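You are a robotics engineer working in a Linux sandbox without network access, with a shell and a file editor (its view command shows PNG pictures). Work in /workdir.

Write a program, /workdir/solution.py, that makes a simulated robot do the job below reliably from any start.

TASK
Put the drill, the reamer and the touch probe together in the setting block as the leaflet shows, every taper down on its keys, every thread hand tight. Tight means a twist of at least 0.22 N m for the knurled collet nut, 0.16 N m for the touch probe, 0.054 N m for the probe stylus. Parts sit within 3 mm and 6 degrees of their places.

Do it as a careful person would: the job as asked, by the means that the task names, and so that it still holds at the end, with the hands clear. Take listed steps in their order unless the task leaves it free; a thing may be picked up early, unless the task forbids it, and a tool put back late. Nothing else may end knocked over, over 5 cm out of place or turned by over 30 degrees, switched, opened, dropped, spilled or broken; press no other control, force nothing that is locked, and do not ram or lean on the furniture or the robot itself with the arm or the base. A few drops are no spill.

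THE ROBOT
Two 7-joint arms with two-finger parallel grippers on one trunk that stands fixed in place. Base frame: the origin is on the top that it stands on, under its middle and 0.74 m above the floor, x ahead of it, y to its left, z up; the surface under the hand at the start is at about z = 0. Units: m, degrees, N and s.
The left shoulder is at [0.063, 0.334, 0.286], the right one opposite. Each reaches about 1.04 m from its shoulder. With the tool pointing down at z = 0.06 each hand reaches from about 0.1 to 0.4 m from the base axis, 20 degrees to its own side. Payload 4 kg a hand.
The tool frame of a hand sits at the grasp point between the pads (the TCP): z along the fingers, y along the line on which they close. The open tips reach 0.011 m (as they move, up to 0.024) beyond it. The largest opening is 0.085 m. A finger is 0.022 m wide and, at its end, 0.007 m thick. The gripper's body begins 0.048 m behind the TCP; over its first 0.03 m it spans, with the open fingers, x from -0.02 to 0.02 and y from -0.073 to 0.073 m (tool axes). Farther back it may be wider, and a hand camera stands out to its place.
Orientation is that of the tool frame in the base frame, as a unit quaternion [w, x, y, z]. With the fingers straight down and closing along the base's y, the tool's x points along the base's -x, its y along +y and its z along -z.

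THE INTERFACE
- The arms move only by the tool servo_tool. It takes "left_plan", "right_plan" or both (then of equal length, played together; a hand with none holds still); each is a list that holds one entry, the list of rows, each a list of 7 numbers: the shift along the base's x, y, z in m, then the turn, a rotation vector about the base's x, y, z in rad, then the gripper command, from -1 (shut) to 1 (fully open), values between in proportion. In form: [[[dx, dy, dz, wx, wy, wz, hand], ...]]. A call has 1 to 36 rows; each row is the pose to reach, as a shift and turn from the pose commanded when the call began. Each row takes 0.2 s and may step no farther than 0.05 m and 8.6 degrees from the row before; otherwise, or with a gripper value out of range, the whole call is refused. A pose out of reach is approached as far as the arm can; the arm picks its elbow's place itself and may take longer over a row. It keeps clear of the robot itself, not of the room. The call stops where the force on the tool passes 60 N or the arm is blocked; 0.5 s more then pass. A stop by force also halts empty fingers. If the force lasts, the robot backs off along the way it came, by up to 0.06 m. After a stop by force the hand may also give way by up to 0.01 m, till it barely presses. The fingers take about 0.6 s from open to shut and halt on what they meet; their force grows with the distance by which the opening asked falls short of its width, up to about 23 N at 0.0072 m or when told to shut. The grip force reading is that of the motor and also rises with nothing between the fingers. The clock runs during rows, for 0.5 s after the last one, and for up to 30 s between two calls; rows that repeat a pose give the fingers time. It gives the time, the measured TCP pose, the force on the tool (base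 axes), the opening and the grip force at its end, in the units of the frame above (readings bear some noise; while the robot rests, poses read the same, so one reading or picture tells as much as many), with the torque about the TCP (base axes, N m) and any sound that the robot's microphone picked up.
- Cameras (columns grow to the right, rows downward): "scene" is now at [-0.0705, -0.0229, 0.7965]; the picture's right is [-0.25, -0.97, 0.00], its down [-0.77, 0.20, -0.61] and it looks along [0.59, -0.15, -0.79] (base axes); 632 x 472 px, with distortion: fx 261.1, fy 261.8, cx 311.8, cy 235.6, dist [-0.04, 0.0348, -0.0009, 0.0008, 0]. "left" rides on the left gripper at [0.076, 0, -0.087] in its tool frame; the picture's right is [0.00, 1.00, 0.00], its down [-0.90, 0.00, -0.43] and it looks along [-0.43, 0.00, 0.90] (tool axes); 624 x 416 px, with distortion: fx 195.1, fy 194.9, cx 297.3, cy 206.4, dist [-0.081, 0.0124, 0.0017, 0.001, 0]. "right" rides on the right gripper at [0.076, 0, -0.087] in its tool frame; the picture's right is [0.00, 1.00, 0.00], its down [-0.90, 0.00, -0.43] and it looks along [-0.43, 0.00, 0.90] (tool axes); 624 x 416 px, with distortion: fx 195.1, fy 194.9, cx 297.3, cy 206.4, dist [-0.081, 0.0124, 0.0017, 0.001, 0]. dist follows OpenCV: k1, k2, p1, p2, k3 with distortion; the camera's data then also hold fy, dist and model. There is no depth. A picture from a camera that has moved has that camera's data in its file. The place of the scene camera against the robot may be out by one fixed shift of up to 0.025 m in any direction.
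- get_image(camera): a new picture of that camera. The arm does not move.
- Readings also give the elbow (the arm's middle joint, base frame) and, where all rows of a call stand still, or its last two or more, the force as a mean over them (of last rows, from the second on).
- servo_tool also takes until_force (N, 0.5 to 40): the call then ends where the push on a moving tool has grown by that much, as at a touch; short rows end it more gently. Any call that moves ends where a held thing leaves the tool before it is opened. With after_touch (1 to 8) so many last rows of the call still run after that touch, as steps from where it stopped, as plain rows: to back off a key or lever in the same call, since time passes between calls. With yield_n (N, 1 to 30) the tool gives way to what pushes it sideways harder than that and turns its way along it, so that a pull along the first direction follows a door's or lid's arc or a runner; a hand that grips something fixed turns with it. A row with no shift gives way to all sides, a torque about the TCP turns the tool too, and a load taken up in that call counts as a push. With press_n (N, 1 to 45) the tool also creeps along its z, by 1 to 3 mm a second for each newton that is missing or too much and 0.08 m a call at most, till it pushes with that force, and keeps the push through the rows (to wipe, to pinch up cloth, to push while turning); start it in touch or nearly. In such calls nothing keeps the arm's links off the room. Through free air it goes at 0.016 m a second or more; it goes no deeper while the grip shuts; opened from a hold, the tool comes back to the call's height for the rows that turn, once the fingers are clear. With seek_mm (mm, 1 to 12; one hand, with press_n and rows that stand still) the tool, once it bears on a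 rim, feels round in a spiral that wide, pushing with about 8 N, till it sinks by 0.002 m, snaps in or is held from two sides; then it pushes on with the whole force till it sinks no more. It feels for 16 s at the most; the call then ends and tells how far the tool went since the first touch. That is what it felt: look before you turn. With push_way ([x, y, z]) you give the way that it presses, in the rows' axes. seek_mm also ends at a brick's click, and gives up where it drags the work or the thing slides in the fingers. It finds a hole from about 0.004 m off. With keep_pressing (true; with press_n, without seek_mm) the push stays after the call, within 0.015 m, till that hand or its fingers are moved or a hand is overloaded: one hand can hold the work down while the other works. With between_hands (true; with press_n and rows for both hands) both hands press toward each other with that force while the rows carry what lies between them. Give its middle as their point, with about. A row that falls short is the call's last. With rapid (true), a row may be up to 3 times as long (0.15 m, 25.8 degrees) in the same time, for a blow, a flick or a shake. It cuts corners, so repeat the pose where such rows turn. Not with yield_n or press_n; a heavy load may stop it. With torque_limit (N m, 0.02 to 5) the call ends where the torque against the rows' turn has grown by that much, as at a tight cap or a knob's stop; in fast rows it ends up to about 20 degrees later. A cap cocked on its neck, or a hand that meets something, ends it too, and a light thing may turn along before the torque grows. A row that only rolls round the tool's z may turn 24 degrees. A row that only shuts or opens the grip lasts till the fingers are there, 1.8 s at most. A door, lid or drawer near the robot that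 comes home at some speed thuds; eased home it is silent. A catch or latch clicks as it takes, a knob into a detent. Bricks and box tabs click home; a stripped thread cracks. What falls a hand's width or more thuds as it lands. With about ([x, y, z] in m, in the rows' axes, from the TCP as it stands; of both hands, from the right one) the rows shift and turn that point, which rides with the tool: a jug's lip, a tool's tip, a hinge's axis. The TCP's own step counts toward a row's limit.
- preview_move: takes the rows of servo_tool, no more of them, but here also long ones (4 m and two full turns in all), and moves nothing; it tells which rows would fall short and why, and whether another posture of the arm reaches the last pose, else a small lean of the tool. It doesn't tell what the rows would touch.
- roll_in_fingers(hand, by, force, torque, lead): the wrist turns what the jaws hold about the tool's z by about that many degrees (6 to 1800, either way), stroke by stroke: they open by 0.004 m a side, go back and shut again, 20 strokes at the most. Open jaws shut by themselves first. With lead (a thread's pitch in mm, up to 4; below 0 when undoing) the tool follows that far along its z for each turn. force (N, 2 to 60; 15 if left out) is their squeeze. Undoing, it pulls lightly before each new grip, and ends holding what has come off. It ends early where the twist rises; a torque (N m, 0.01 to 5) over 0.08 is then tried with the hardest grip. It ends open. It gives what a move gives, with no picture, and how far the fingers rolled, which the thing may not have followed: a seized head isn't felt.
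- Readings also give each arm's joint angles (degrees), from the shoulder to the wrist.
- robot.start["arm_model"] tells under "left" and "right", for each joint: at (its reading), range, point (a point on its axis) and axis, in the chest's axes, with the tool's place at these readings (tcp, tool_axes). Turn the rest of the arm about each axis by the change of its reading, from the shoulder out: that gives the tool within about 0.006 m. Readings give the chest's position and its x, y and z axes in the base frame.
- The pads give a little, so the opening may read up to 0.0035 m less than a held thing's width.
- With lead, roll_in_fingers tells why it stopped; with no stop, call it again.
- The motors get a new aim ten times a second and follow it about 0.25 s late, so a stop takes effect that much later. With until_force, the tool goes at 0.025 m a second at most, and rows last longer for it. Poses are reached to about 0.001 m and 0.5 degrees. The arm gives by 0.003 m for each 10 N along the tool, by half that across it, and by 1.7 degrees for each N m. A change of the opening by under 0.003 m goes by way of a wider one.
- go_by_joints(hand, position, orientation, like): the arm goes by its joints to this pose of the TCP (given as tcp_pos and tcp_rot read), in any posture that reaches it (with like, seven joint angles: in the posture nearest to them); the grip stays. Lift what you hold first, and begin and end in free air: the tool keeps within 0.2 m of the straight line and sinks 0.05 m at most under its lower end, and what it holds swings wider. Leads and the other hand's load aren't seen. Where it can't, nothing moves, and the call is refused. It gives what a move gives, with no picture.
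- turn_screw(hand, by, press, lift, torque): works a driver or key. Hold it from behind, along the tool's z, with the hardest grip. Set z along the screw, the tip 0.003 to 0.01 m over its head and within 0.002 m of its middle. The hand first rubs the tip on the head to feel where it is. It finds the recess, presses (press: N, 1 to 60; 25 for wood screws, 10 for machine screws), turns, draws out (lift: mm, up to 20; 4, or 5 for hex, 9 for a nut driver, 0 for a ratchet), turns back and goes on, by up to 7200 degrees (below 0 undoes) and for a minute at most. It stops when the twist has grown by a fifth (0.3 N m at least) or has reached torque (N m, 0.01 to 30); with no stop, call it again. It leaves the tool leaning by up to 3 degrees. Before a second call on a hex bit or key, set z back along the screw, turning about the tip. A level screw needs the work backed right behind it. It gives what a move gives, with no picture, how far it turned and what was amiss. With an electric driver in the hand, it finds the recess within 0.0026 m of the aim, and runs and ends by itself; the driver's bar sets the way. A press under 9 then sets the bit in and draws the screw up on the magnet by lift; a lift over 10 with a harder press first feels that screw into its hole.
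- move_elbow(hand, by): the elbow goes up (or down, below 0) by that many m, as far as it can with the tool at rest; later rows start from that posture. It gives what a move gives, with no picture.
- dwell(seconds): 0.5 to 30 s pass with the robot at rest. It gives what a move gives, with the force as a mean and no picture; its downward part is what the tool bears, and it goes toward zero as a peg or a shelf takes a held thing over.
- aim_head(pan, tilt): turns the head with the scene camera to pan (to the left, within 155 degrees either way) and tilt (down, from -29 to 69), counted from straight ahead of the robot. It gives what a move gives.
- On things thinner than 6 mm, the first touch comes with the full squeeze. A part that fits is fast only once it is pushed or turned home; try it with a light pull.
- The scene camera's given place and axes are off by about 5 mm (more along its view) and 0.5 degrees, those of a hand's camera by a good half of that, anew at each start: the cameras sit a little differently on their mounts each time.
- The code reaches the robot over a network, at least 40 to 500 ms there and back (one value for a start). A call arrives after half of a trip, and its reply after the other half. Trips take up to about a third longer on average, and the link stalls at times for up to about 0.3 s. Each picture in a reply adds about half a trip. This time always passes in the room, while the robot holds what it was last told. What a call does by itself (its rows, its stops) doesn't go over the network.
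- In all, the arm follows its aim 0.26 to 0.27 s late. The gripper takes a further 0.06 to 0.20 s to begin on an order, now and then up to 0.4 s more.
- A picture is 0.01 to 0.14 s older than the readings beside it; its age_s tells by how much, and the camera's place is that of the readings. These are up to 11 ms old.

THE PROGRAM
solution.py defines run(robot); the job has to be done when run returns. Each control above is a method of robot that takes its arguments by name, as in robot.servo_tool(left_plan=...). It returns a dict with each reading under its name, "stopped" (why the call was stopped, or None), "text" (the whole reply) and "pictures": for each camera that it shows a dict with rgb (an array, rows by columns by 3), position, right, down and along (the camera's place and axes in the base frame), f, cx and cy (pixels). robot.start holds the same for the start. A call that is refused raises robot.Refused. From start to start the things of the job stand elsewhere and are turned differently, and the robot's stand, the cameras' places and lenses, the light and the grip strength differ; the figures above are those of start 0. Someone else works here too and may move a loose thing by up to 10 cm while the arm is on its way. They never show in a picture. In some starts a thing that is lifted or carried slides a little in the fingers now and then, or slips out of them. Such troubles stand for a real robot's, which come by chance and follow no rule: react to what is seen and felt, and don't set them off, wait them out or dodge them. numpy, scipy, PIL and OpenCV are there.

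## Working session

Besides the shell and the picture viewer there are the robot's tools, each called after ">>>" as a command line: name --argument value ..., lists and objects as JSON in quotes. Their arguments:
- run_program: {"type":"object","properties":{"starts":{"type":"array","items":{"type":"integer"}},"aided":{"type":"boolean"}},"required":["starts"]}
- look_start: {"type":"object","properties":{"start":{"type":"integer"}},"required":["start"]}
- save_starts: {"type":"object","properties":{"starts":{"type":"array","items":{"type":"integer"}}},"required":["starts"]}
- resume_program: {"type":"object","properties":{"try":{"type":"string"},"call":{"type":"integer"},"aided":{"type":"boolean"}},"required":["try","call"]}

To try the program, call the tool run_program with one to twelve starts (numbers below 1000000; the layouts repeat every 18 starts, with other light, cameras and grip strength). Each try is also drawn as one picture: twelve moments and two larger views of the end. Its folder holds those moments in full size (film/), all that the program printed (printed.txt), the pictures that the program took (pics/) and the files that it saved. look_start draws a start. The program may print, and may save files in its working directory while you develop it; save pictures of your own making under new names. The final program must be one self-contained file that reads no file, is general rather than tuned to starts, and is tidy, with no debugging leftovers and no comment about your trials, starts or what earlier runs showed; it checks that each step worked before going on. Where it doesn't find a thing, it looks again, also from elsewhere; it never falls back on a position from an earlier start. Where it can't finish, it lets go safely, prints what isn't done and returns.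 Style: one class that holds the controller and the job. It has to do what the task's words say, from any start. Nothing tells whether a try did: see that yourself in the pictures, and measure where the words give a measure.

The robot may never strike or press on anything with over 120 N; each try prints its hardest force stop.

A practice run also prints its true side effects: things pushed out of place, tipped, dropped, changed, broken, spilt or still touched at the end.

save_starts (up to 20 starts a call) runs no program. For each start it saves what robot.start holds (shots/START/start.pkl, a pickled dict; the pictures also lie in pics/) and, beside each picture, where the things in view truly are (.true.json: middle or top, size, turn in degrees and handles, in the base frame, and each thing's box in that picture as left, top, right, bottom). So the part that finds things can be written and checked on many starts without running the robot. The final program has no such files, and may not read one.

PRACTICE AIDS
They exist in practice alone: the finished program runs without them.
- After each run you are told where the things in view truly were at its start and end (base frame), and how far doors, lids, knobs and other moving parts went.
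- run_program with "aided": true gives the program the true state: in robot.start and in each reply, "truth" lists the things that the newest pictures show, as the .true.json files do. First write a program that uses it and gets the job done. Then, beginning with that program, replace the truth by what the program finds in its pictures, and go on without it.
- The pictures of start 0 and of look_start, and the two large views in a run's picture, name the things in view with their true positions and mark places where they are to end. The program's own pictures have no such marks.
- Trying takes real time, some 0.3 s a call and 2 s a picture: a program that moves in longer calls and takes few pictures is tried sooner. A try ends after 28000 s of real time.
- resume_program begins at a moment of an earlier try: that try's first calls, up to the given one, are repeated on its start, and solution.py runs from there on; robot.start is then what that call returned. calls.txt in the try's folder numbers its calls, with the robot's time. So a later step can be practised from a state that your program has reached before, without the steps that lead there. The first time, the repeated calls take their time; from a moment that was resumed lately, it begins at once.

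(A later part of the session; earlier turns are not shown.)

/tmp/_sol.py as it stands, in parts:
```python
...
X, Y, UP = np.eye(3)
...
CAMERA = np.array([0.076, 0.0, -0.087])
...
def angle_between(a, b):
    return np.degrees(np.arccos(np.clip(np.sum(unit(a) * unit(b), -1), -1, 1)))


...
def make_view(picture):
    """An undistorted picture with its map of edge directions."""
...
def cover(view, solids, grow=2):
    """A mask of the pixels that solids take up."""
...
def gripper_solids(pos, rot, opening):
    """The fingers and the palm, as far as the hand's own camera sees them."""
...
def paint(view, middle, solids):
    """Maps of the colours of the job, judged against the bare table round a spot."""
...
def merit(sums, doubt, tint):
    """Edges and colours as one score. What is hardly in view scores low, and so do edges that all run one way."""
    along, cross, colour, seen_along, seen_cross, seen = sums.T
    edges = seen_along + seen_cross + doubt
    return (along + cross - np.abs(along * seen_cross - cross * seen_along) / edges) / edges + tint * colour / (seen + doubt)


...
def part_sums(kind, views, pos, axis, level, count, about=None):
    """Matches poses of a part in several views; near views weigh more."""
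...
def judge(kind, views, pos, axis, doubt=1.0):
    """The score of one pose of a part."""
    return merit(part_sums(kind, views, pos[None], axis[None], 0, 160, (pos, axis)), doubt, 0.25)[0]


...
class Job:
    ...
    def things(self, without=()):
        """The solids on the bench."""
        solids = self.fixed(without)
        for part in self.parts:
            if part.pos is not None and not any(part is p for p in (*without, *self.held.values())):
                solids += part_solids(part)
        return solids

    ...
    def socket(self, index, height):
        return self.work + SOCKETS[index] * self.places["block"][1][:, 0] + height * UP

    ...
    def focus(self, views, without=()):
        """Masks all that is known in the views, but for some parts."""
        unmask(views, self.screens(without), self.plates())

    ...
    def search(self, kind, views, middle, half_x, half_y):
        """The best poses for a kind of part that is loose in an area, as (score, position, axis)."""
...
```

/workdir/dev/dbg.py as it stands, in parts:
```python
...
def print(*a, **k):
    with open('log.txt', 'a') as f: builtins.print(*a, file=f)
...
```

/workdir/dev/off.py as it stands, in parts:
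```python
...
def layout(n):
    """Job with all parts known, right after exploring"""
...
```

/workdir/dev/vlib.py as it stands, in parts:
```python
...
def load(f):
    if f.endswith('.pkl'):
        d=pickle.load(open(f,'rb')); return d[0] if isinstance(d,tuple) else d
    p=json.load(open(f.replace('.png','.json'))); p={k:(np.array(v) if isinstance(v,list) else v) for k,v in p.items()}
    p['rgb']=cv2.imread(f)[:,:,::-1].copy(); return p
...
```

>>> run_program --starts '[216,217,219,224,227,228,230,231]'

```text
start 216: the program ran to its end; ended at 1553 s after 526 calls; force stops 0; side effects: none; picture: runs/035_start216/film.png
truly, at the start (base frame, m): collet chuck middle [0.302, -0.032, 0.023], turned -89.0 degrees; collet middle [0.289, -0.275, 0.017], turned -30.0 degrees; collet chuck middle [0.231, -0.124, 0.035], turned -29.0 degrees; collet middle [0.176, 0.132, 0.017], turned -177.0 degrees; twist drill middle [0.543, -0.413, 0.049], turned -40.0 degrees; reamer middle [0.505, -0.459, 0.042], turned -40.0 degrees; probe shank middle [0.39, -0.055, 0.018], turned -174.0 degrees; knurled collet nut middle [0.191, -0.261, 0.014], turned -123.0 degrees; knurled collet nut middle [0.274, -0.391, 0.014], turned -159.0 degrees; touch probe middle [0.176, -0.41, 0.021], turned -66.0 degrees; probe stylus middle [0.466, -0.505, 0.043], turned -40.0 degrees; tool board middle [0.505, -0.459, 0.011], turned -40.0 degrees
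truly, at the end (base frame, m): collet chuck middle [0.272, -0.152, 0.073], turned -45.0 degrees; collet chuck middle [0.342, -0.223, 0.073], turned -45.0 degrees; collet middle [0.342, -0.223, 0.125], turned -106.0 degrees; twist drill middle [0.272, -0.152, 0.153], turned -60.0 degrees; reamer middle [0.342, -0.222, 0.146], turned 5.0 degrees; probe shank middle [0.413, -0.294, 0.068], turned -44.0 degrees; knurled collet nut middle [0.272, -0.152, 0.133], turned -121.0 degrees; knurled collet nut middle [0.342, -0.223, 0.133], turned -171.0 degrees; touch probe middle [0.413, -0.294, 0.129], turned -52.0 degrees; probe stylus middle [0.413, -0.294, 0.172], turned -9.0 degrees
All parts are seated and the threads are tight.

start 217: the program ran to its end; ended at 1375 s after 435 calls; force stops 0; side effects: none; picture: runs/035_start217/film.png
truly, at the start (base frame, m): collet chuck middle [0.279, -0.034, 0.022], turned 151.0 degrees; collet middle [0.344, -0.229, 0.017], turned -37.0 degrees; collet chuck middle [0.418, -0.061, 0.023], turned 138.0 degrees; collet middle [0.138, -0.202, 0.017], turned 2.0 degrees; twist drill middle [0.552, -0.342, 0.049], turned -19.0 degrees; reamer middle [0.532, -0.399, 0.042], turned -19.0 degrees; probe shank middle [0.371, 0.14, 0.018], turned -69.0 degrees; knurled collet nut middle [0.309, -0.315, 0.014], turned 99.0 degrees; knurled collet nut middle [0.4, -0.509, 0.014], turned 89.0 degrees; touch probe middle [0.186, -0.295, 0.021], turned -110.0 degrees; probe stylus middle [0.513, -0.456, 0.043], turned -19.0 degrees; tool board middle [0.532, -0.399, 0.011], turned -19.0 degrees; taper carrier middle [0.246, 0.039, 0.037], turned -71.0 degrees
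truly, at the end (base frame, m): collet chuck middle [0.379, -0.188, 0.073], turned 133.0 degrees; collet middle [0.378, -0.188, 0.125], turned -39.0 degrees; collet chuck middle [0.307, -0.117, 0.073], turned -43.0 degrees; twist drill middle [0.307, -0.117, 0.153], turned 44.0 degrees; reamer middle [0.378, -0.188, 0.146], turned 21.0 degrees; probe shank middle [0.449, -0.258, 0.068], turned 135.0 degrees; knurled collet nut middle [0.379, -0.188, 0.133], turned 84.0 degrees; knurled collet nut middle [0.307, -0.117, 0.133], turned 145.0 degrees; touch probe middle [0.449, -0.258, 0.129], turned -80.0 degrees; probe stylus middle [0.449, -0.258, 0.172], turned 11.0 degrees
All parts are seated and the threads are tight.

start 219: the program ran to its end; ended at 2199 s after 745 calls; force stops 0; side effects: none; picture: runs/035_start219/film.png
truly, at the start (base frame, m): collet chuck middle [0.069, -0.183, 0.023], turned 170.0 degrees; collet middle [0.492, -0.015, 0.017], turned 20.0 degrees; collet chuck middle [0.268, -0.255, 0.023], turned 87.0 degrees; collet middle [0.131, -0.292, 0.017], turned 32.0 degrees; twist drill middle [0.581, -0.378, 0.049], turned -39.0 degrees; reamer middle [0.544, -0.424, 0.042], turned -39.0 degrees; probe shank middle [0.294, 0.214, 0.019], turned -26.0 degrees; knurled collet nut middle [0.408, -0.09, 0.014], turned -73.0 degrees; knurled collet nut middle [0.502, -0.188, 0.014], turned -132.0 degrees; touch probe middle [0.261, -0.3, 0.021], turned -116.0 degrees; probe stylus middle [0.506, -0.471, 0.043], turned -39.0 degrees; tool board middle [0.544, -0.424, 0.011], turned -39.0 degrees; taper carrier middle [0.198, 0.051, 0.037], turned -55.0 degrees
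truly, at the end (base frame, m): collet chuck middle [0.307, -0.117, 0.073], turned -43.0 degrees; collet chuck middle [0.378, -0.188, 0.073], turned 133.0 degrees; collet middle [0.379, -0.187, 0.125], turned 107.0 degrees; twist drill middle [0.308, -0.117, 0.153], turned 36.0 degrees; reamer middle [0.379, -0.187, 0.146], turned -9.0 degrees; probe shank middle [0.449, -0.258, 0.068], turned -44.0 degrees; knurled collet nut middle [0.307, -0.117, 0.133], turned -98.0 degrees; knurled collet nut middle [0.378, -0.188, 0.133], turned -158.0 degrees; touch probe middle [0.449, -0.258, 0.129], turned -87.0 degrees; probe stylus middle [0.449, -0.258, 0.172], turned 63.0 degrees
All parts are seated and the threads are tight.

start 224: the program ran to its end; ended at 1479 s after 464 calls; force stops 0; side effects: none; picture: runs/035_start224/film.png
truly, at the start (base frame, m): collet chuck middle [0.368, -0.029, 0.023], turned 119.0 degrees; collet middle [0.483, -0.146, 0.017], turned -106.0 degrees; collet chuck middle [0.306, 0.095, 0.023], turned 138.0 degrees; collet middle [0.132, -0.209, 0.017], turned 85.0 degrees; twist drill middle [0.46, -0.356, 0.049], turned -43.0 degrees; reamer middle [0.419, -0.401, 0.042], turned -43.0 degrees; probe shank middle [0.123, 0.211, 0.019], turned 14.0 degrees; knurled collet nut middle [0.225, -0.282, 0.014], turned -156.0 degrees; knurled collet nut middle [0.065, -0.098, 0.014], turned -43.0 degrees; touch probe middle [0.242, -0.152, 0.021], turned -135.0 degrees; probe stylus middle [0.378, -0.445, 0.043], turned -43.0 degrees; leaflet middle [0.685, -0.302, 0.133], turned -43.0 degrees
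truly, at the end (base frame, m): collet chuck middle [0.236, -0.046, 0.073], turned 136.0 degrees; collet chuck middle [0.308, -0.117, 0.073], turned 137.0 degrees; twist drill middle [0.237, -0.046, 0.153], turned 18.0 degrees; reamer middle [0.308, -0.117, 0.146], turned 19.0 degrees; probe shank middle [0.378, -0.187, 0.068], turned -44.0 degrees; knurled collet nut middle [0.236, -0.046, 0.133], turned -164.0 degrees; knurled collet nut middle [0.308, -0.117, 0.133], turned -37.0 degrees; touch probe middle [0.378, -0.187, 0.129], turned -149.0 degrees; probe stylus middle [0.378, -0.187, 0.172], turned 17.0 degrees
All parts are seated and the threads are tight.

start 227: the program ran to its end; ended at 1422 s after 467 calls; force stops 0; side effects: none; picture: runs/035_start227/film.png
truly, at the start (base frame, m): collet chuck middle [0.432, -0.106, 0.023], turned -54.0 degrees; collet middle [0.075, -0.201, 0.017], turned -151.0 degrees; collet chuck middle [0.289, -0.313, 0.02], turned -55.0 degrees; collet middle [0.268, -0.346, 0.017], turned -100.0 degrees; twist drill middle [0.622, -0.406, 0.049], turned -70.0 degrees; reamer middle [0.566, -0.427, 0.042], turned -70.0 degrees; probe shank middle [0.311, 0.087, 0.019], turned -111.0 degrees; knurled collet nut middle [0.373, -0.059, 0.014], turned -44.0 degrees; knurled collet nut middle [0.315, -0.403, 0.014], turned -137.0 degrees; touch probe middle [0.253, -0.207, 0.021], turned -171.0 degrees; probe stylus middle [0.51, -0.447, 0.043], turned -70.0 degrees; tool board middle [0.566, -0.427, 0.011], turned -70.0 degrees; leaflet middle [0.724, -0.232, 0.133], turned -55.0 degrees
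truly, at the end (base frame, m): collet chuck middle [0.308, -0.117, 0.073], turned 133.0 degrees; collet middle [0.378, -0.187, 0.125], turned 143.0 degrees; collet chuck middle [0.378, -0.187, 0.073], turned 133.0 degrees; collet middle [0.308, -0.117, 0.125], turned -19.0 degrees; twist drill middle [0.308, -0.117, 0.153], turned -28.0 degrees; reamer middle [0.378, -0.187, 0.146], turned -29.0 degrees; probe shank middle [0.449, -0.258, 0.068], turned 134.0 degrees; knurled collet nut middle [0.308, -0.117, 0.133], turned -86.0 degrees; knurled collet nut middle [0.378, -0.187, 0.133], turned -119.0 degrees; touch probe middle [0.449, -0.258, 0.129], turned 128.0 degrees; probe stylus middle [0.449, -0.258, 0.172], turned -163.0 degrees
All parts are seated and the threads are tight.

start 228: the program ran to its end; ended at 1251 s after 422 calls; force stops 0; side effects: none; picture: runs/035_start228/film.png
truly, at the start (base frame, m): collet chuck middle [0.218, -0.125, 0.023], turned -173.0 degrees; collet middle [0.421, -0.368, 0.017], turned 139.0 degrees; collet chuck middle [0.077, -0.167, 0.023], turned -164.0 degrees; collet middle [0.404, -0.109, 0.017], turned -14.0 degrees; twist drill middle [0.619, -0.372, 0.049], turned -59.0 degrees; reamer middle [0.568, -0.403, 0.042], turned -59.0 degrees; probe shank middle [0.314, -0.052, 0.025], turned 141.0 degrees; knurled collet nut middle [0.266, -0.396, 0.014], turned 167.0 degrees; knurled collet nut middle [0.342, -0.254, 0.014], turned 79.0 degrees; touch probe middle [0.411, -0.01, 0.021], turned 48.0 degrees; probe stylus middle [0.516, -0.434, 0.043], turned -59.0 degrees; tool board middle [0.568, -0.403, 0.011], turned -59.0 degrees; leaflet middle [0.798, -0.286, 0.133],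 turned -52.0 degrees
truly, at the end (base frame, m): collet chuck middle [0.307, -0.117, 0.073], turned -47.0 degrees; collet middle [0.378, -0.188, 0.125], turned -179.0 degrees; collet chuck middle [0.379, -0.188, 0.073], turned 135.0 degrees; collet middle [0.307, -0.117, 0.125], turned 0.0 degrees; twist drill middle [0.307, -0.117, 0.153], turned 0.0 degrees; reamer middle [0.378, -0.188, 0.146], turned -28.0 degrees; probe shank middle [0.449, -0.258, 0.068], turned 136.0 degrees; knurled collet nut middle [0.379, -0.188, 0.133], turned -144.0 degrees; knurled collet nut middle [0.307, -0.117, 0.133], turned 111.0 degrees; touch probe middle [0.449, -0.258, 0.129], turned 2.0 degrees; probe stylus middle [0.449, -0.258, 0.172], turned -30.0 degrees
All parts are seated and the threads are tight.

start 230: the program ran to its end; ended at 1524 s after 429 calls; force stops 0; side effects: none; picture: runs/035_start230/film.png
truly, at the start (base frame, m): collet chuck middle [0.122, -0.242, 0.023], turned -136.0 degrees; collet middle [0.347, 0.06, 0.017], turned 171.0 degrees; collet chuck middle [0.232, -0.204, 0.023], turned 48.0 degrees; collet middle [0.364, -0.298, 0.017], turned -32.0 degrees; twist drill middle [0.603, -0.324, 0.049], turned -46.0 degrees; reamer middle [0.56, -0.366, 0.042], turned -46.0 degrees; probe shank middle [0.216, -0.098, 0.019], turned 137.0 degrees; knurled collet nut middle [0.43, -0.512, 0.014], turned -119.0 degrees; knurled collet nut middle [0.468, -0.146, 0.014], turned -88.0 degrees; touch probe middle [0.323, -0.403, 0.021], turned -83.0 degrees; probe stylus middle [0.517, -0.408, 0.043], turned -46.0 degrees; leaflet middle [0.808, -0.27, 0.133], turned -41.0 degrees; tool board middle [0.56, -0.366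, 0.011], turned -46.0 degrees
truly, at the end (base frame, m): collet chuck middle [0.378, -0.187, 0.073], turned -43.0 degrees; collet chuck middle [0.307, -0.116, 0.073], turned -45.0 degrees; collet middle [0.308, -0.116, 0.125], turned 11.0 degrees; twist drill middle [0.308, -0.116, 0.153], turned -30.0 degrees; reamer middle [0.378, -0.187, 0.146], turned -14.0 degrees; probe shank middle [0.449, -0.258, 0.068], turned -46.0 degrees; knurled collet nut middle [0.378, -0.187, 0.133], turned -48.0 degrees; knurled collet nut middle [0.307, -0.116, 0.133], turned -93.0 degrees; touch probe middle [0.449, -0.258, 0.129], turned -71.0 degrees; probe stylus middle [0.449, -0.258, 0.172], turned -4.0 degrees
All parts are seated and the threads are tight.

start 231: the program ran to its end; ended at 1536 s after 544 calls; force stops 0; side effects: none; picture: runs/035_start231/film.png
truly, at the start (base frame, m): collet chuck middle [0.243, -0.118, 0.026], turned -43.0 degrees; collet middle [0.291, -0.277, 0.017], turned 50.0 degrees; collet chuck middle [0.155, 0.128, 0.023], turned -177.0 degrees; collet middle [0.179, -0.223, 0.017], turned 110.0 degrees; twist drill middle [0.53, -0.306, 0.049], turned -52.0 degrees; reamer middle [0.483, -0.343, 0.042], turned -52.0 degrees; probe shank middle [0.401, -0.067, 0.019], turned 90.0 degrees; knurled collet nut middle [0.278, -0.436, 0.014], turned -33.0 degrees; knurled collet nut middle [0.357, 0.018, 0.014], turned 135.0 degrees; touch probe middle [0.167, -0.118, 0.021], turned 177.0 degrees; probe stylus middle [0.436, -0.38, 0.043], turned -52.0 degrees; tool board middle [0.483, -0.343, 0.011], turned -52.0 degrees; leaflet middle [0.725, -0.219, 0.133], turned -43.0 degrees; taper carrier middle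 [0.229, 0.092, 0.037], turned -52.0 degrees
truly, at the end (base frame, m): collet chuck middle [0.307, -0.117, 0.073], turned 136.0 degrees; collet chuck middle [0.237, -0.046, 0.073], turned 133.0 degrees; twist drill middle [0.237, -0.046, 0.153], turned 3.0 degrees; reamer middle [0.308, -0.116, 0.146], turned -2.0 degrees; probe shank middle [0.378, -0.187, 0.068], turned -46.0 degrees; knurled collet nut middle [0.307, -0.117, 0.133], turned 50.0 degrees; knurled collet nut middle [0.237, -0.046, 0.133], turned 108.0 degrees; touch probe middle [0.378, -0.187, 0.129], turned -152.0 degrees; probe stylus middle [0.378, -0.187, 0.172], turned -24.0 degrees
All parts are seated and the threads are tight.
```

View /workdir/runs/035_start219/film.png

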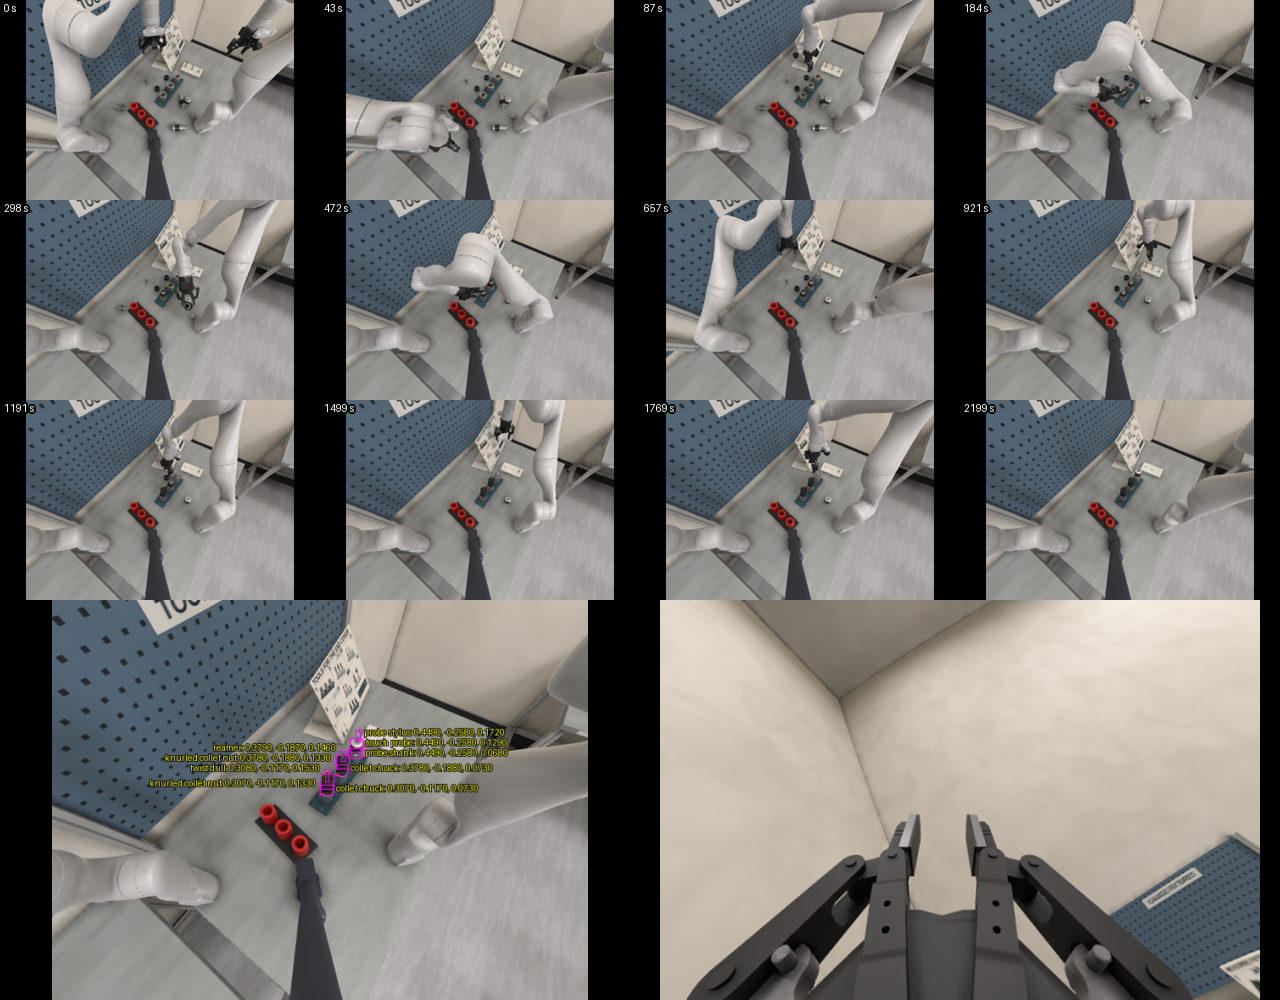

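```bash
cd /workdir/runs; for d in 035_start*; do echo "$d: $(wc -l < $d/calls.txt) calls, roll $(grep -c roll_in $d/calls.txt), images $(grep -c get_image $d/calls.txt), aim $(grep -c aim_head $d/calls.txt)"; done; python - <<'E'
import glob
for d in sorted(glob.glob('035_start*')):
    L=[l.split() for l in open(d+'/calls.txt') if l[0].isdigit()]
    s=''.join({'servo_tool':'.','get_image':'I','go_by_joints':'j','roll_in_fingers':'R'}.get(l[3],'?') for l in L)
    print(d,s,'\n')
E
```

```text
035_start216: 526 calls, roll 8, images 96, aim 0
035_start217: 435 calls, roll 8, images 82, aim 0
035_start219: 745 calls, roll 8, images 189, aim 0
035_start224: 464 calls, roll 8, images 84, aim 0
035_start227: 467 calls, roll 8, images 87, aim 0
035_start228: 420 calls, roll 8, images 80, aim 0
035_start230: 429 calls, roll 8, images 81, aim 0
035_start231: 544 calls, roll 8, images 92, aim 0
035_start216 III..jj.I.I.jI..I.IjI.I.I...jI.IjIjI.I.I.IjI...I...................I..I...........I..I..I.I.jI...............jI..j.I.........jI.j.Ij..jI.I..jI.............I.I...I......j.........I..I...........I..I..I..I..I......j.........IjI..IjI..I.......j.......I.I..........I.I..j.jI.I..I...........I.jIjIj.I.IjI..I.......j........Ij.I.j.........I.jIjjI.I.jI...............IjIj.j..jIjj.I...I.............RR...jI...I...I.I..I................I.jj.I......RR...I.j..I.j.I.I..I...............I.jI...jj....RR..jI.j.I.IjI..I...........RR...Ij.Ij. 

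035_start217 III..jj.I.I.IjjIjIjIjIjI...jIjI.I.IjIjI.I.I..I......j.........I.j.I.j.........I.j.I.I.I.j.I.......j.........I.jj.I...........I.j.I..I.I..I.................I.jj.I...........IjjI..I.I..I..............IjI.j.......jIj.I.jjIjI..I................Ij.I.IjI..I...............Ij.I.I.I..I................IjI.I.I..I.............RR..j.Ij.Ij...I.I..I......j.....RR..j.I.j.I..IjI..I..............I.j.I.jj.jj....RR...IjjI.IjI..I...........RR...IjjI..j 

035_start219 III..jjjjj.I.I.I.I.Ij.I..I.I.j..jIjI.I.I.IjI.I.I.jI................Ij.I...........I.j.Ijj.j..IjI.j....I.......jj.......jI.jj.I...........IjjIjjIjI.jI........j........I..I...........I..j.I.I.IjI.IjjI.jj.I..I.IjIjI.I.I.j.j.jI..I.IjI.I.I.I.I.jjI.I.I..I..I.I.I.jIjjI.I.jI.I......I.I.I.I.I.j.IjjjjI.jj.I...IjI..I...............Ij.I.j.IjI.jI...............IjI..........I.jI.IjI..I...............I..I..I.I..I.................Ij.I.I.I...I.............RR...Ij.I...I.I..I............RR..jIj.I.IjI..I.I.IjI.IjI..IjIjIjI.I.I..I.I.I.I.I.jj.IjI..jI.I..I..jIjI.I....j.I.I.I.I.I.I..I.j.I.jI..IjI..jI.j.I.jI.jI.I.Ijjj...I.I.IjI.I.I..Ijj.I..I..j.IjI..jI.jI.I..I.I.jI.j..j.I.I.I.IjI..I..I.I..I.............j.I.j.I.jj..j....RR..jI.j.I..IjI..I...........RR..j.Ij.Ijj 

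035_start224 III...j.I.I.I..I..I.I.I.Ij....jjIjj.IjjIj.jIjjIjI.I.I.jI......j..........jjI.jI.........jI.j.I.I.I.jI......j.........I.jj.I..........jIj.Ij.I..I.j.I......j..........I.jj.I..........jI.j.IjI..I..I..............I.I..........I.I..I.I..I..............IjI.j........I.jI..I.I..I................IjIjI.I..I................Ij.I..jj..I.I.jI............RR..jI.I..IjI.j.I............RR..jI....I.j.I...I..jI...............IjjI.......RR...I.j.Ij..jI.I..I...........RR..j.IjjI..j 

035_start227 III..jj.I.I.IjI.jI..I.IjI...jI.IjI...IjI.IjIjI..I................Ij.I.j.........I.jj.I..IjI.jI.................IjI..j........I.j.I..IjI.jI............IjI..I......j.........j.I.I.j........jI..I..I.I.jI..............Ij.I..........I.jI..IjjjI.jjjI......j........IjI..........I.jIjjI.I..I...............I.I.I.I..I..............j.IjI..I.I...I.............RR...I.jI..IjI.jI.............RR..jI.I..I..I..I...............jI.jj.I......RR..jI.j.I..I.I..I...........RR..jjI..Ij.j 

035_start228 III..jj.I.I.IjI.jI.I.I.I...jI.I..IjjIj.I.I.IjI..I.......j.........I.j.I.j.........I.j.I..I.I..I......jj..........I.jj.I..........jI.jj.I.I.I.jI.......j..........I.I..........I.j.I.IjI..I................Ij.I..IjjI..I...............Ij.I.I.I..I......j........Ij.I.IjI..I...............Ij.Ij.IjI.jI.............RR...Ij.I...IjI.jI................Ij.I......RR..j.IjIj.I.I..I............RR...Ijj.I.IjI..I...........RR..j.IjIj.j 

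035_start230 III..jj.I.I.I.jI.jjI.I.I.I.j.jI.I..I.I.I.I.I.I..I......j..........I.j.I.j.........I.j.I.jIj.I.jjjjI......jjj.........Ij.I.j.........Ij.Ij.j.j.Ij.I.jI..........IjI..I.......j.........I..j.Ij.j..j........Ij.I..IjI..I................I..I.I.I..I..............jIjI.I.I..I...............I.jj.I..IjI..I...............Ij.I.IjI..I.............RR...I.jI...I.I..I......j.....RR..j.I.Ij.IjI.jI...........RR...IjjI.I.I..I...........RR..jI.Ij. 

035_start231 III.....I.I.I...IjI.I.I.I..jjjIjI.IjI.I.I....j..I.I...I.................Ij.I............I..j.I.j..j.jI.I.jI......jj.........j..I.jI..j.......jI...I.I.I..I.................I.I.j.........I...I..I.I..I...............I..I.I..I..I......j........I.I...jIjI..I..............jI.jj.I.IjI..I.................I.I..........Ij.I.j.........I.jI.................Ij.I.j.........I.jI..........Ij.I.j................I.jI..I.I..I..............RR...I.jI..IjI.jI......j.......j.I.jI......RR..jIjI..jj..I.I..I.......j....RR..jI...I.jj..I.I..I...........RR..j.I.jI..j 
```

```bash
cd /workdir/dev; cat > n11.py <<'E'
import glob,cv2,numpy as np,sys,json
d='/workdir/runs/'+sys.argv[1]; a,b,st=map(int,sys.argv[2:5])
fs=[f for f in sorted(glob.glob(d+'/pics/*.png')) if a<=int(f.split('/')[-1][:3])<=b][::st][:30]
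ims=[]
for f in fs:
    im=cv2.resize(cv2.imread(f),(312,208),interpolation=cv2.INTER_AREA); cv2.putText(im,f.split('/')[-1][:5],(3,14),0,0.5,(0,255,255),1); ims.append(im)
while len(ims)%5: ims.append(0*ims[0])
cv2.imwrite('/tmp/n11.png',np.vstack([np.hstack(ims[i:i+5]) for i in range(0,len(ims),5)]))
E
grep -n roll_in ../runs/035_start219/calls.txt; python n11.py 035_start219 465 560 1
```

```text
444:444 1130.0 s roll_in_fingers
445:445 1158.8 s roll_in_fingers
474:474 1279.5 s roll_in_fingers
475:475 1319.2 s roll_in_fingers
705:705 1996.7 s roll_in_fingers
706:706 2024.2 s roll_in_fingers
734:734 2135.1 s roll_in_fingers
735:735 2177.6 s roll_in_fingers
```

View /tmp/n11.png

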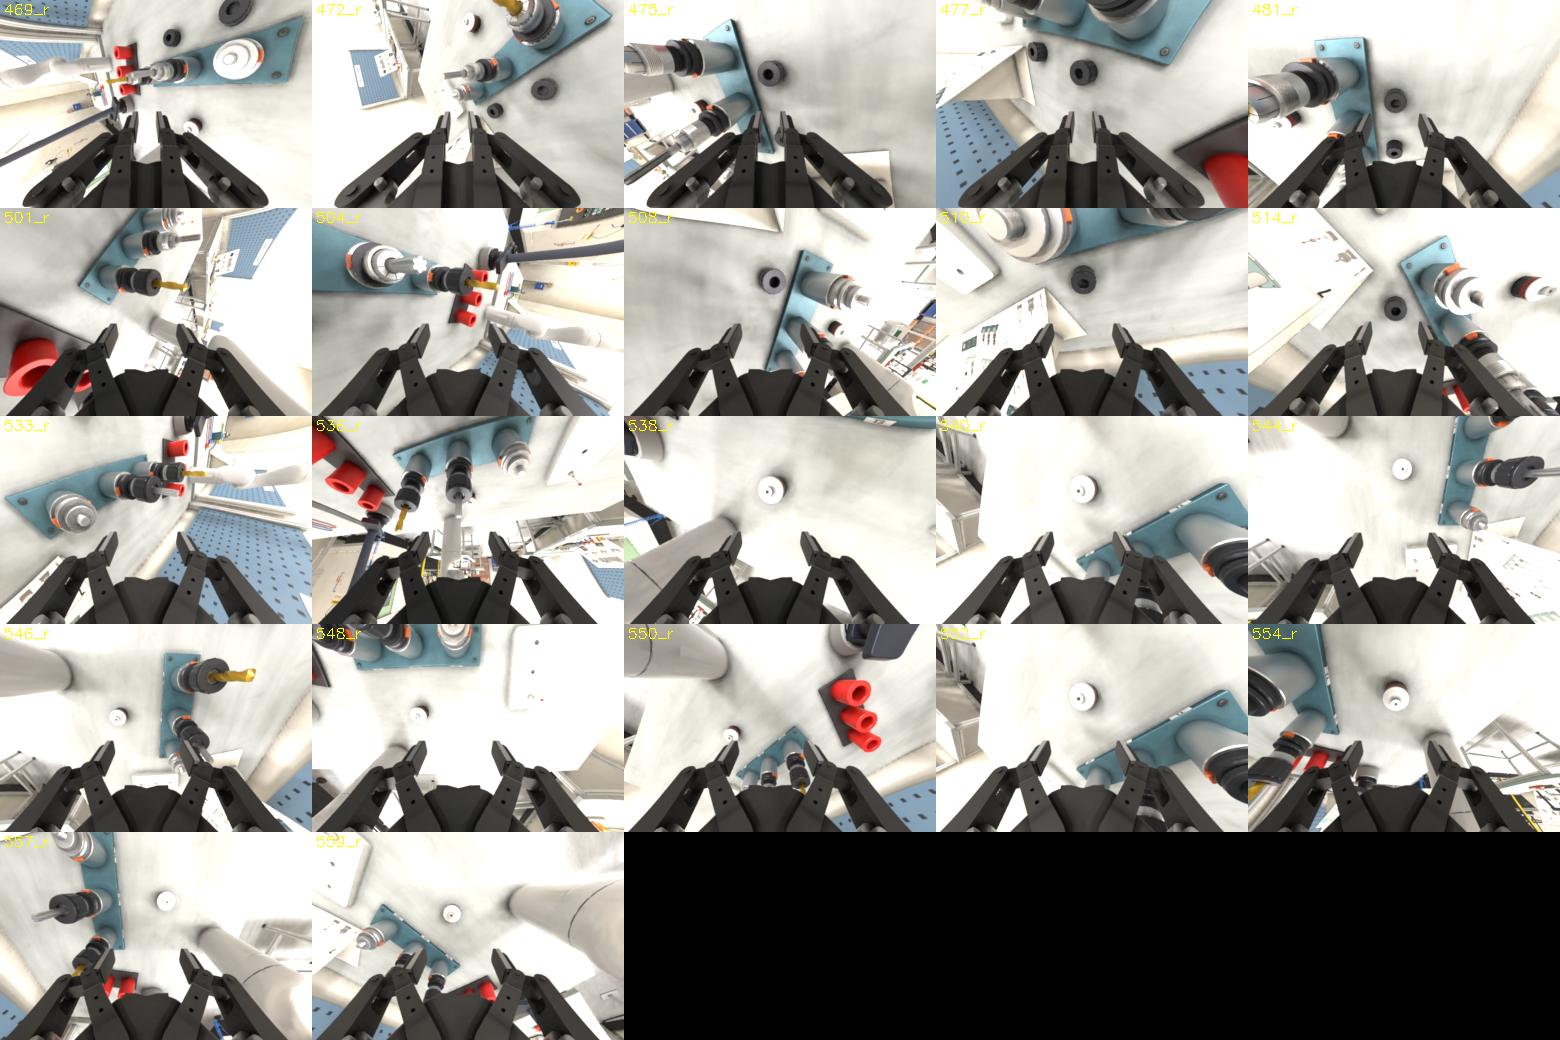

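```bash
cd /workdir/dev; sed -n '/^def judge/,/^def /p;/^def merit/,/^def /p;/^def part_sums/,/^def /p;/^def paint/,/^def /p;/^def round_pattern/,/^def /p' d_vision.py; ls ../runs/035_start219/pics | grep png | tr '\n' ' ' | sed 's/_right.png/r/g; s/_left.png/l/g' | cut -c1-1400; ls ../runs | grep 'start3$'
```

```text
def paint(view, middle, solids):
    """Maps of the colours of the job, judged against the bare table round a spot."""
    grid = np.stack(np.meshgrid(np.linspace(-0.3, 0.3, 61), np.linspace(-0.3, 0.3, 61), [0]), -1).reshape(-1, 3) + middle
    pixels, depth = project(view, grid)
    bare = (sample(np.float32((1 - view.hidden) * (1 - cover(view, solids))), *pixels.T)[0] > 0.99) & (depth > 0.03)
    tones = sample(view.rgb, *pixels.T)[0][bare] if bare.sum() > 30 else view.rgb[view.hidden == 0]
    grey = np.ptp(tones, axis=-1) < 0.25 * tones.max(-1)
    table = np.median(tones[grey] if grey.any() else tones, 0)
    red, green, blue = np.log((cv2.GaussianBlur(np.float32(view.rgb), (0, 0), 0.5) + 8) / (table + 8)).transpose(2, 0, 1)
    level, warm, yellow = (red + green + blue) / 3, red - green, green - blue
    plain = ramp(np.hypot(warm, yellow), 0.35, 0.2)
    black = ramp(level, -0.4, -0.7) * ramp(np.hypot(warm, yellow), 0.45, 0.25)
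    white = ramp(level / max(np.percentile(level, 99.5), 0.1), 0.3, 0.75) * plain
    view.colours = np.uint8(255 * np.array([
        black, white, ramp(warm, 0.25, 0.5) * ramp(yellow, 0.35, 0.2),
        ramp(warm, 0.15, 0.4) * ramp(yellow, 0.15, 0.35), ramp(yellow, 0.25, 0.55) * ramp(warm, 0.5, 0.35),
        ramp(warm, -0.1, -0.25), (1 - black) * plain]))
    view.black = view.colours[BLACK].copy()


def unmask(views, solids, plates=()):
def round_pattern(kind, angle, distance, count):
    """What a round thing on the z axis shows to an eye in the xz plane; a "sunk" one lacks its hidden end."""
    h, r, colour, raster = section(kind)
    eye = distance * np.array([np.sin(np.radians(angle)), 0, np.cos(np.radians(angle))]) + middle_of(kind) * UP
    dh, dr = np.roll(h, -1) - h, np.roll(r, -1) - r
    length = np.hypot(dh, dr)
    phi = np.linspace(-np.pi, np.pi, 72, endpoint=False)
    out, round_about = np.stack([np.cos(phi), np.sin(phi), 0 * phi], -1), np.stack([-np.sin(phi), np.cos(phi), 0 * phi], -1)
    edges, spots, lowest = [], [], SUNK[kind[5:]] if kind.startswith("sunk ") else -1
    for i in range(len(h)):
        rim = r[i] * out + h[i] * UP
        normals = [(dh[k] * out - dr[k] * UP) / length[k] for k in (i - 1, i)]
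        facing = [np.sum(n * (eye - rim), -1) > 0 for n in normals]
        crease = 1.0 if colour[i - 1] != colour[i] else 0.5 * ramp(angle_between(*[n[0] for n in normals]), 20, 60)
        weight = np.where(facing[0] != facing[1], 1.0, crease * facing[0])
        edges.append(np.c_[rim, round_about, weight * r[i] * phi[37]])
        shares = (np.arange(int(length[i] / 0.002) + 1) + 0.5) / (int(length[i] / 0.002) + 1)
        for s in shares:
            hs, rs, piece = h[i] + s * dh[i], r[i] + s * dr[i], length[i] / len(shares)
            ring = rs * out + hs * UP
            slant = np.sum(normals[1] * unit(eye - ring), -1)
            spots.append(np.c_[ring, np.full(72, colour[i]), rs * piece * np.maximum(slant - 0.15, 0)])
            if colour[i] == STEEL and dh[i] > 0.02:
                along = (dr[i] * out + dh[i] * UP) / length[i]
                edges.append(np.c_[ring, along, STREAKS * rs * piece * np.maximum(slant - 0.15, 0)])
            graze = (rs + dr[i] / dh[i] * (eye[2] - hs)) / max(eye[0], 1e-6) if dh[i] > 0 and rs > 0 else 2
            for side in (-1, 1) if abs(graze) < 1 else ():
                radial = np.array([graze, side * np.sqrt(1 - graze ** 2), 0])
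                edges.append([[*(rs * radial + hs * UP), *((dr[i] * radial + dh[i] * UP) / length[i]), piece]])

    def thinned(rows, number):
        rows = rows[(rows[:, -1] > 0) & (rows[:, 2] > lowest)]
        ray = rows[:, None, :3] + unit(eye - rows[:, None, :3]) * np.linspace(0.04, 1, 50)[:, None] ** 2 * 0.11
        inside = sample(raster, np.hypot(ray[..., 0], ray[..., 1]) * 4000, ray[..., 2] * 4000 + 280)
        rows = rows[~inside.any(-1)]
        total = np.cumsum(rows[:, -1])
        return rows[np.searchsorted(total, (np.arange(number) + 0.5) / number * total[-1])]

    edges = np.concatenate(edges)
    edges[:, 6] *= norm(np.cross(edges[:, 3:6], unit(eye - edges[:, :3])))
    edges, spots = thinned(edges, count), thinned(np.concatenate(spots), count // 2 + 1)
    steel = spots[:, 3] == STEEL
    return Thing(points=edges[:, :3], tangents=edges[:, 3:6], spots=spots[:, :3], colours=spots[:, 3],
                 gains=np.where(steel, 0.5, 2.0), bases=np.where(steel, -0.4, -0.8),
                 groups=two_groups(np.abs(edges[:, 5]) > 0.01))


def flat_pattern(lines, patches):
def merit(sums, doubt, tint):
    """Edges and colours as one score. What is hardly in view scores low, and so do edges that all run one way."""
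    along, cross, colour, seen_along, seen_cross, seen = sums.T
    edges = seen_along + seen_cross + doubt
    return (along + cross - np.abs(along * seen_cross - cross * seen_along) / edges) / edges + tint * colour / (seen + doubt)


def fixture_score(name, views, values, level):
def part_sums(kind, views, pos, axis, level, count, about=None):
    """Matches poses of a part in several views; near views weigh more."""
    sums = np.zeros((len(pos), 6))
    for view in views:
        weight = 1 if about is None else np.clip(0.3 / norm(view.eye - about[0]), 0.3, 2) ** 2
        sums += weight * match_round(view, kind, pos, axis, level, count, about)
    return sums


def judge(kind, views, pos, axis, doubt=1.0):
def judge(kind, views, pos, axis, doubt=1.0):
    """The score of one pose of a part."""
    return merit(part_sums(kind, views, pos[None], axis[None], 0, 160, (pos, axis)), doubt, 0.25)[0]


def in_sight(kind, view, pos, axis):
000l 000r 000_scene.png 001_scene.png 002l 003r 015l 018l 021l 023l 026l 030l 034l 036l 045r 048r 050r 053r 055r 058r 061r 063r 068r 088r 092r 106r 111r 120l 122l 131r 151r 156r 170r 173r 176r 179r 182r 201r 205r 218r 223r 225r 227r 230r 232r 235r 240r 244r 246r 248r 250r 252r 255r 262l 265l 268l 270l 272l 274l 276l 278l 283l 285l 287l 291l 294l 296l 298l 301l 305l 307l 310l 312l 320r 322r 324r 326r 328r 332r 338r 343r 348r 350r 353r 370r 373r 377r 379r 382r 399r 401r 412r 415r 418r 420r 423r 439r 442r 446r 448r 451r 469r 472r 475r 477r 481r 501r 504r 508r 510r 514r 533r 536r 538r 540r 544r 546r 548r 550r 552r 554r 557r 559r 561r 563r 565r 567r 571r 573r 575r 577r 579r 584r 586r 590r 592r 595r 599r 601r 604r 611l 613l 615l 617l 619l 621l 624l 628l 632l 635l 637l 641l 645l 648l 651l 653l 655l 662r 664r 666r 669r 671r 673r 676r 680r 683r 688r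 690r 695r 698r 700r 703r 705r 708r 715l 717l 719l 721l 723l 726l 729l 732l 735l 751l 755l 772r 776r 779r 781r 784r 803r 806r 
008_start3
017_start3
022_start3
029_start3
```

```bash
cd /workdir/dev; cat > n12.py <<'E'
from off import *
j=layout(3)
for p in j.parts: p.pos=None
for p,s in zip(j.parts[:3],(0,1,2)): p.socket=s; p.pos=j.socket(s,0.078); p.axis=UP
def getv(n,run='035_start219'):
    g=glob.glob(f'/workdir/runs/{run}/pics/{n:03d}_*.json')[0][:-5]; c=json.load(open(g+'.json')); c['rgb']=cv2.imread(g+'.png')[:,:,::-1].copy()
    v=make_view(c); hand=g.split('_')[-1]
    R=np.array([c['right'],c['down'],c['along']]).T@np.array([[0,1,0],[-0.9,0,-0.43],[-0.43,0,0.9]]); R=Rotation.from_matrix(R).as_matrix(); pos=np.array(c['position'])-R@CAMERA
    v.hidden=cover(v,gripper_solids(pos,R,0.06)+gripper_solids(pos,R,0.085))
    paint(v,j.work,j.things()); return v
if __name__=='__main__':
  for ns in ((538,540),(552,554),(544,546,548,550),(573,575),(577,579),(590,592),(662,664),(666,669),(724-5,721),(726,729),(732,735)):
    try: vs=[getv(n) for n in ns]
    except Exception as e: print(ns,e); continue
    j.focus(vs)
    r=j.search('probe',vs,np.array([0.261,-0.3,0]),0.04,0.04)
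    if not r: print(ns,'nothing'); continue
    s,pos,ax=r[0]
    S=part_sums('probe',vs,pos[None],ax[None],0,160,(pos,ax))
    print(ns,round(s,3),pos.round(3),ax.round(2),'sums',S[0].round(2),'edge',merit(S,1,0).round(3),[round(judge('probe',[v],pos,ax,0.01),2) for v in vs],[round(angle_between(pos-v.eye,-UP)) for v in vs])
E
timeout 250 python n12.py; python n11.py 035_start219 560 760 2
```

```text
(538, 540) 0.115 [ 0.259 -0.297  0.   ] [0. 0. 1.] sums [ 0.05  1.26 -2.37  0.31  4.72  5.04] edge [0.213] [np.float64(0.29), np.float64(-0.02)] [20, 19]
(552, 554) 0.166 [ 0.264 -0.297  0.   ] [0. 0. 1.] sums [ 0.06  1.17 -0.74  0.38  4.69  5.07] edge [0.197] [np.float64(-0.01), np.float64(0.4)] [19, 26]
(544, 546, 548, 550) 0.327 [ 0.259 -0.301  0.   ] [0. 0. 1.] sums [0.04 1.09 1.84 0.23 3.52 3.83] edge [0.232] [np.float64(0.69), np.float64(0.41), np.float64(-0.04), np.float64(0.58)] [4, 24, 28, 35]
(573, 575) 0.36 [ 0.259 -0.302  0.   ] [0. 0. 1.] sums [0.04 0.7  1.45 0.14 1.89 2.03] edge [0.24] [np.float64(0.39), np.float64(0.63)] [35, 12]
(577, 579) 0.122 [ 0.3   -0.251  0.035] [-0.6  -0.37 -0.71] sums [0.02 0.2  0.06 0.03 0.82 0.78] edge [0.114] [np.float64(0.26), np.float64(0.0)] [39, 42]
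(590, 592) 0.205 [ 0.268 -0.299  0.   ] [0. 0. 1.] sums [0.   0.25 0.5  0.07 0.71 0.78] edge [0.135] [np.float64(0.45), np.float64(0.0)] [28, 45]
(662, 664) nothing
(666, 669) 0.095 [ 0.262 -0.296  0.   ] [0. 0. 1.] sums [ 0.04  0.13 -0.04  0.12  0.46  0.58] edge [0.101] [np.float64(0.05), np.float64(0.38)] [61, 54]
(719, 721) 0.049 [ 0.239 -0.279  0.035] [ 0.51 -0.52 -0.69] sums [ 0.    0.06 -0.    0.    0.15  0.01] edge [0.049] [np.float64(0.02), np.float64(0.34)] [60, 42]
(726, 729) 0.216 [ 0.264 -0.298  0.   ] [0. 0. 1.] sums [ 0.04  0.82 -0.39  0.16  2.36  2.52] edge [0.244] [np.float64(0.0), np.float64(0.3)] [57, 19]
(732, 735) 0.288 [ 0.262 -0.3    0.   ] [0. 0. 1.] sums [0.04 1.54 0.45 0.17 4.69 4.86] edge [0.269] [np.float64(0.3), np.float64(0.4)] [20, 5]
```

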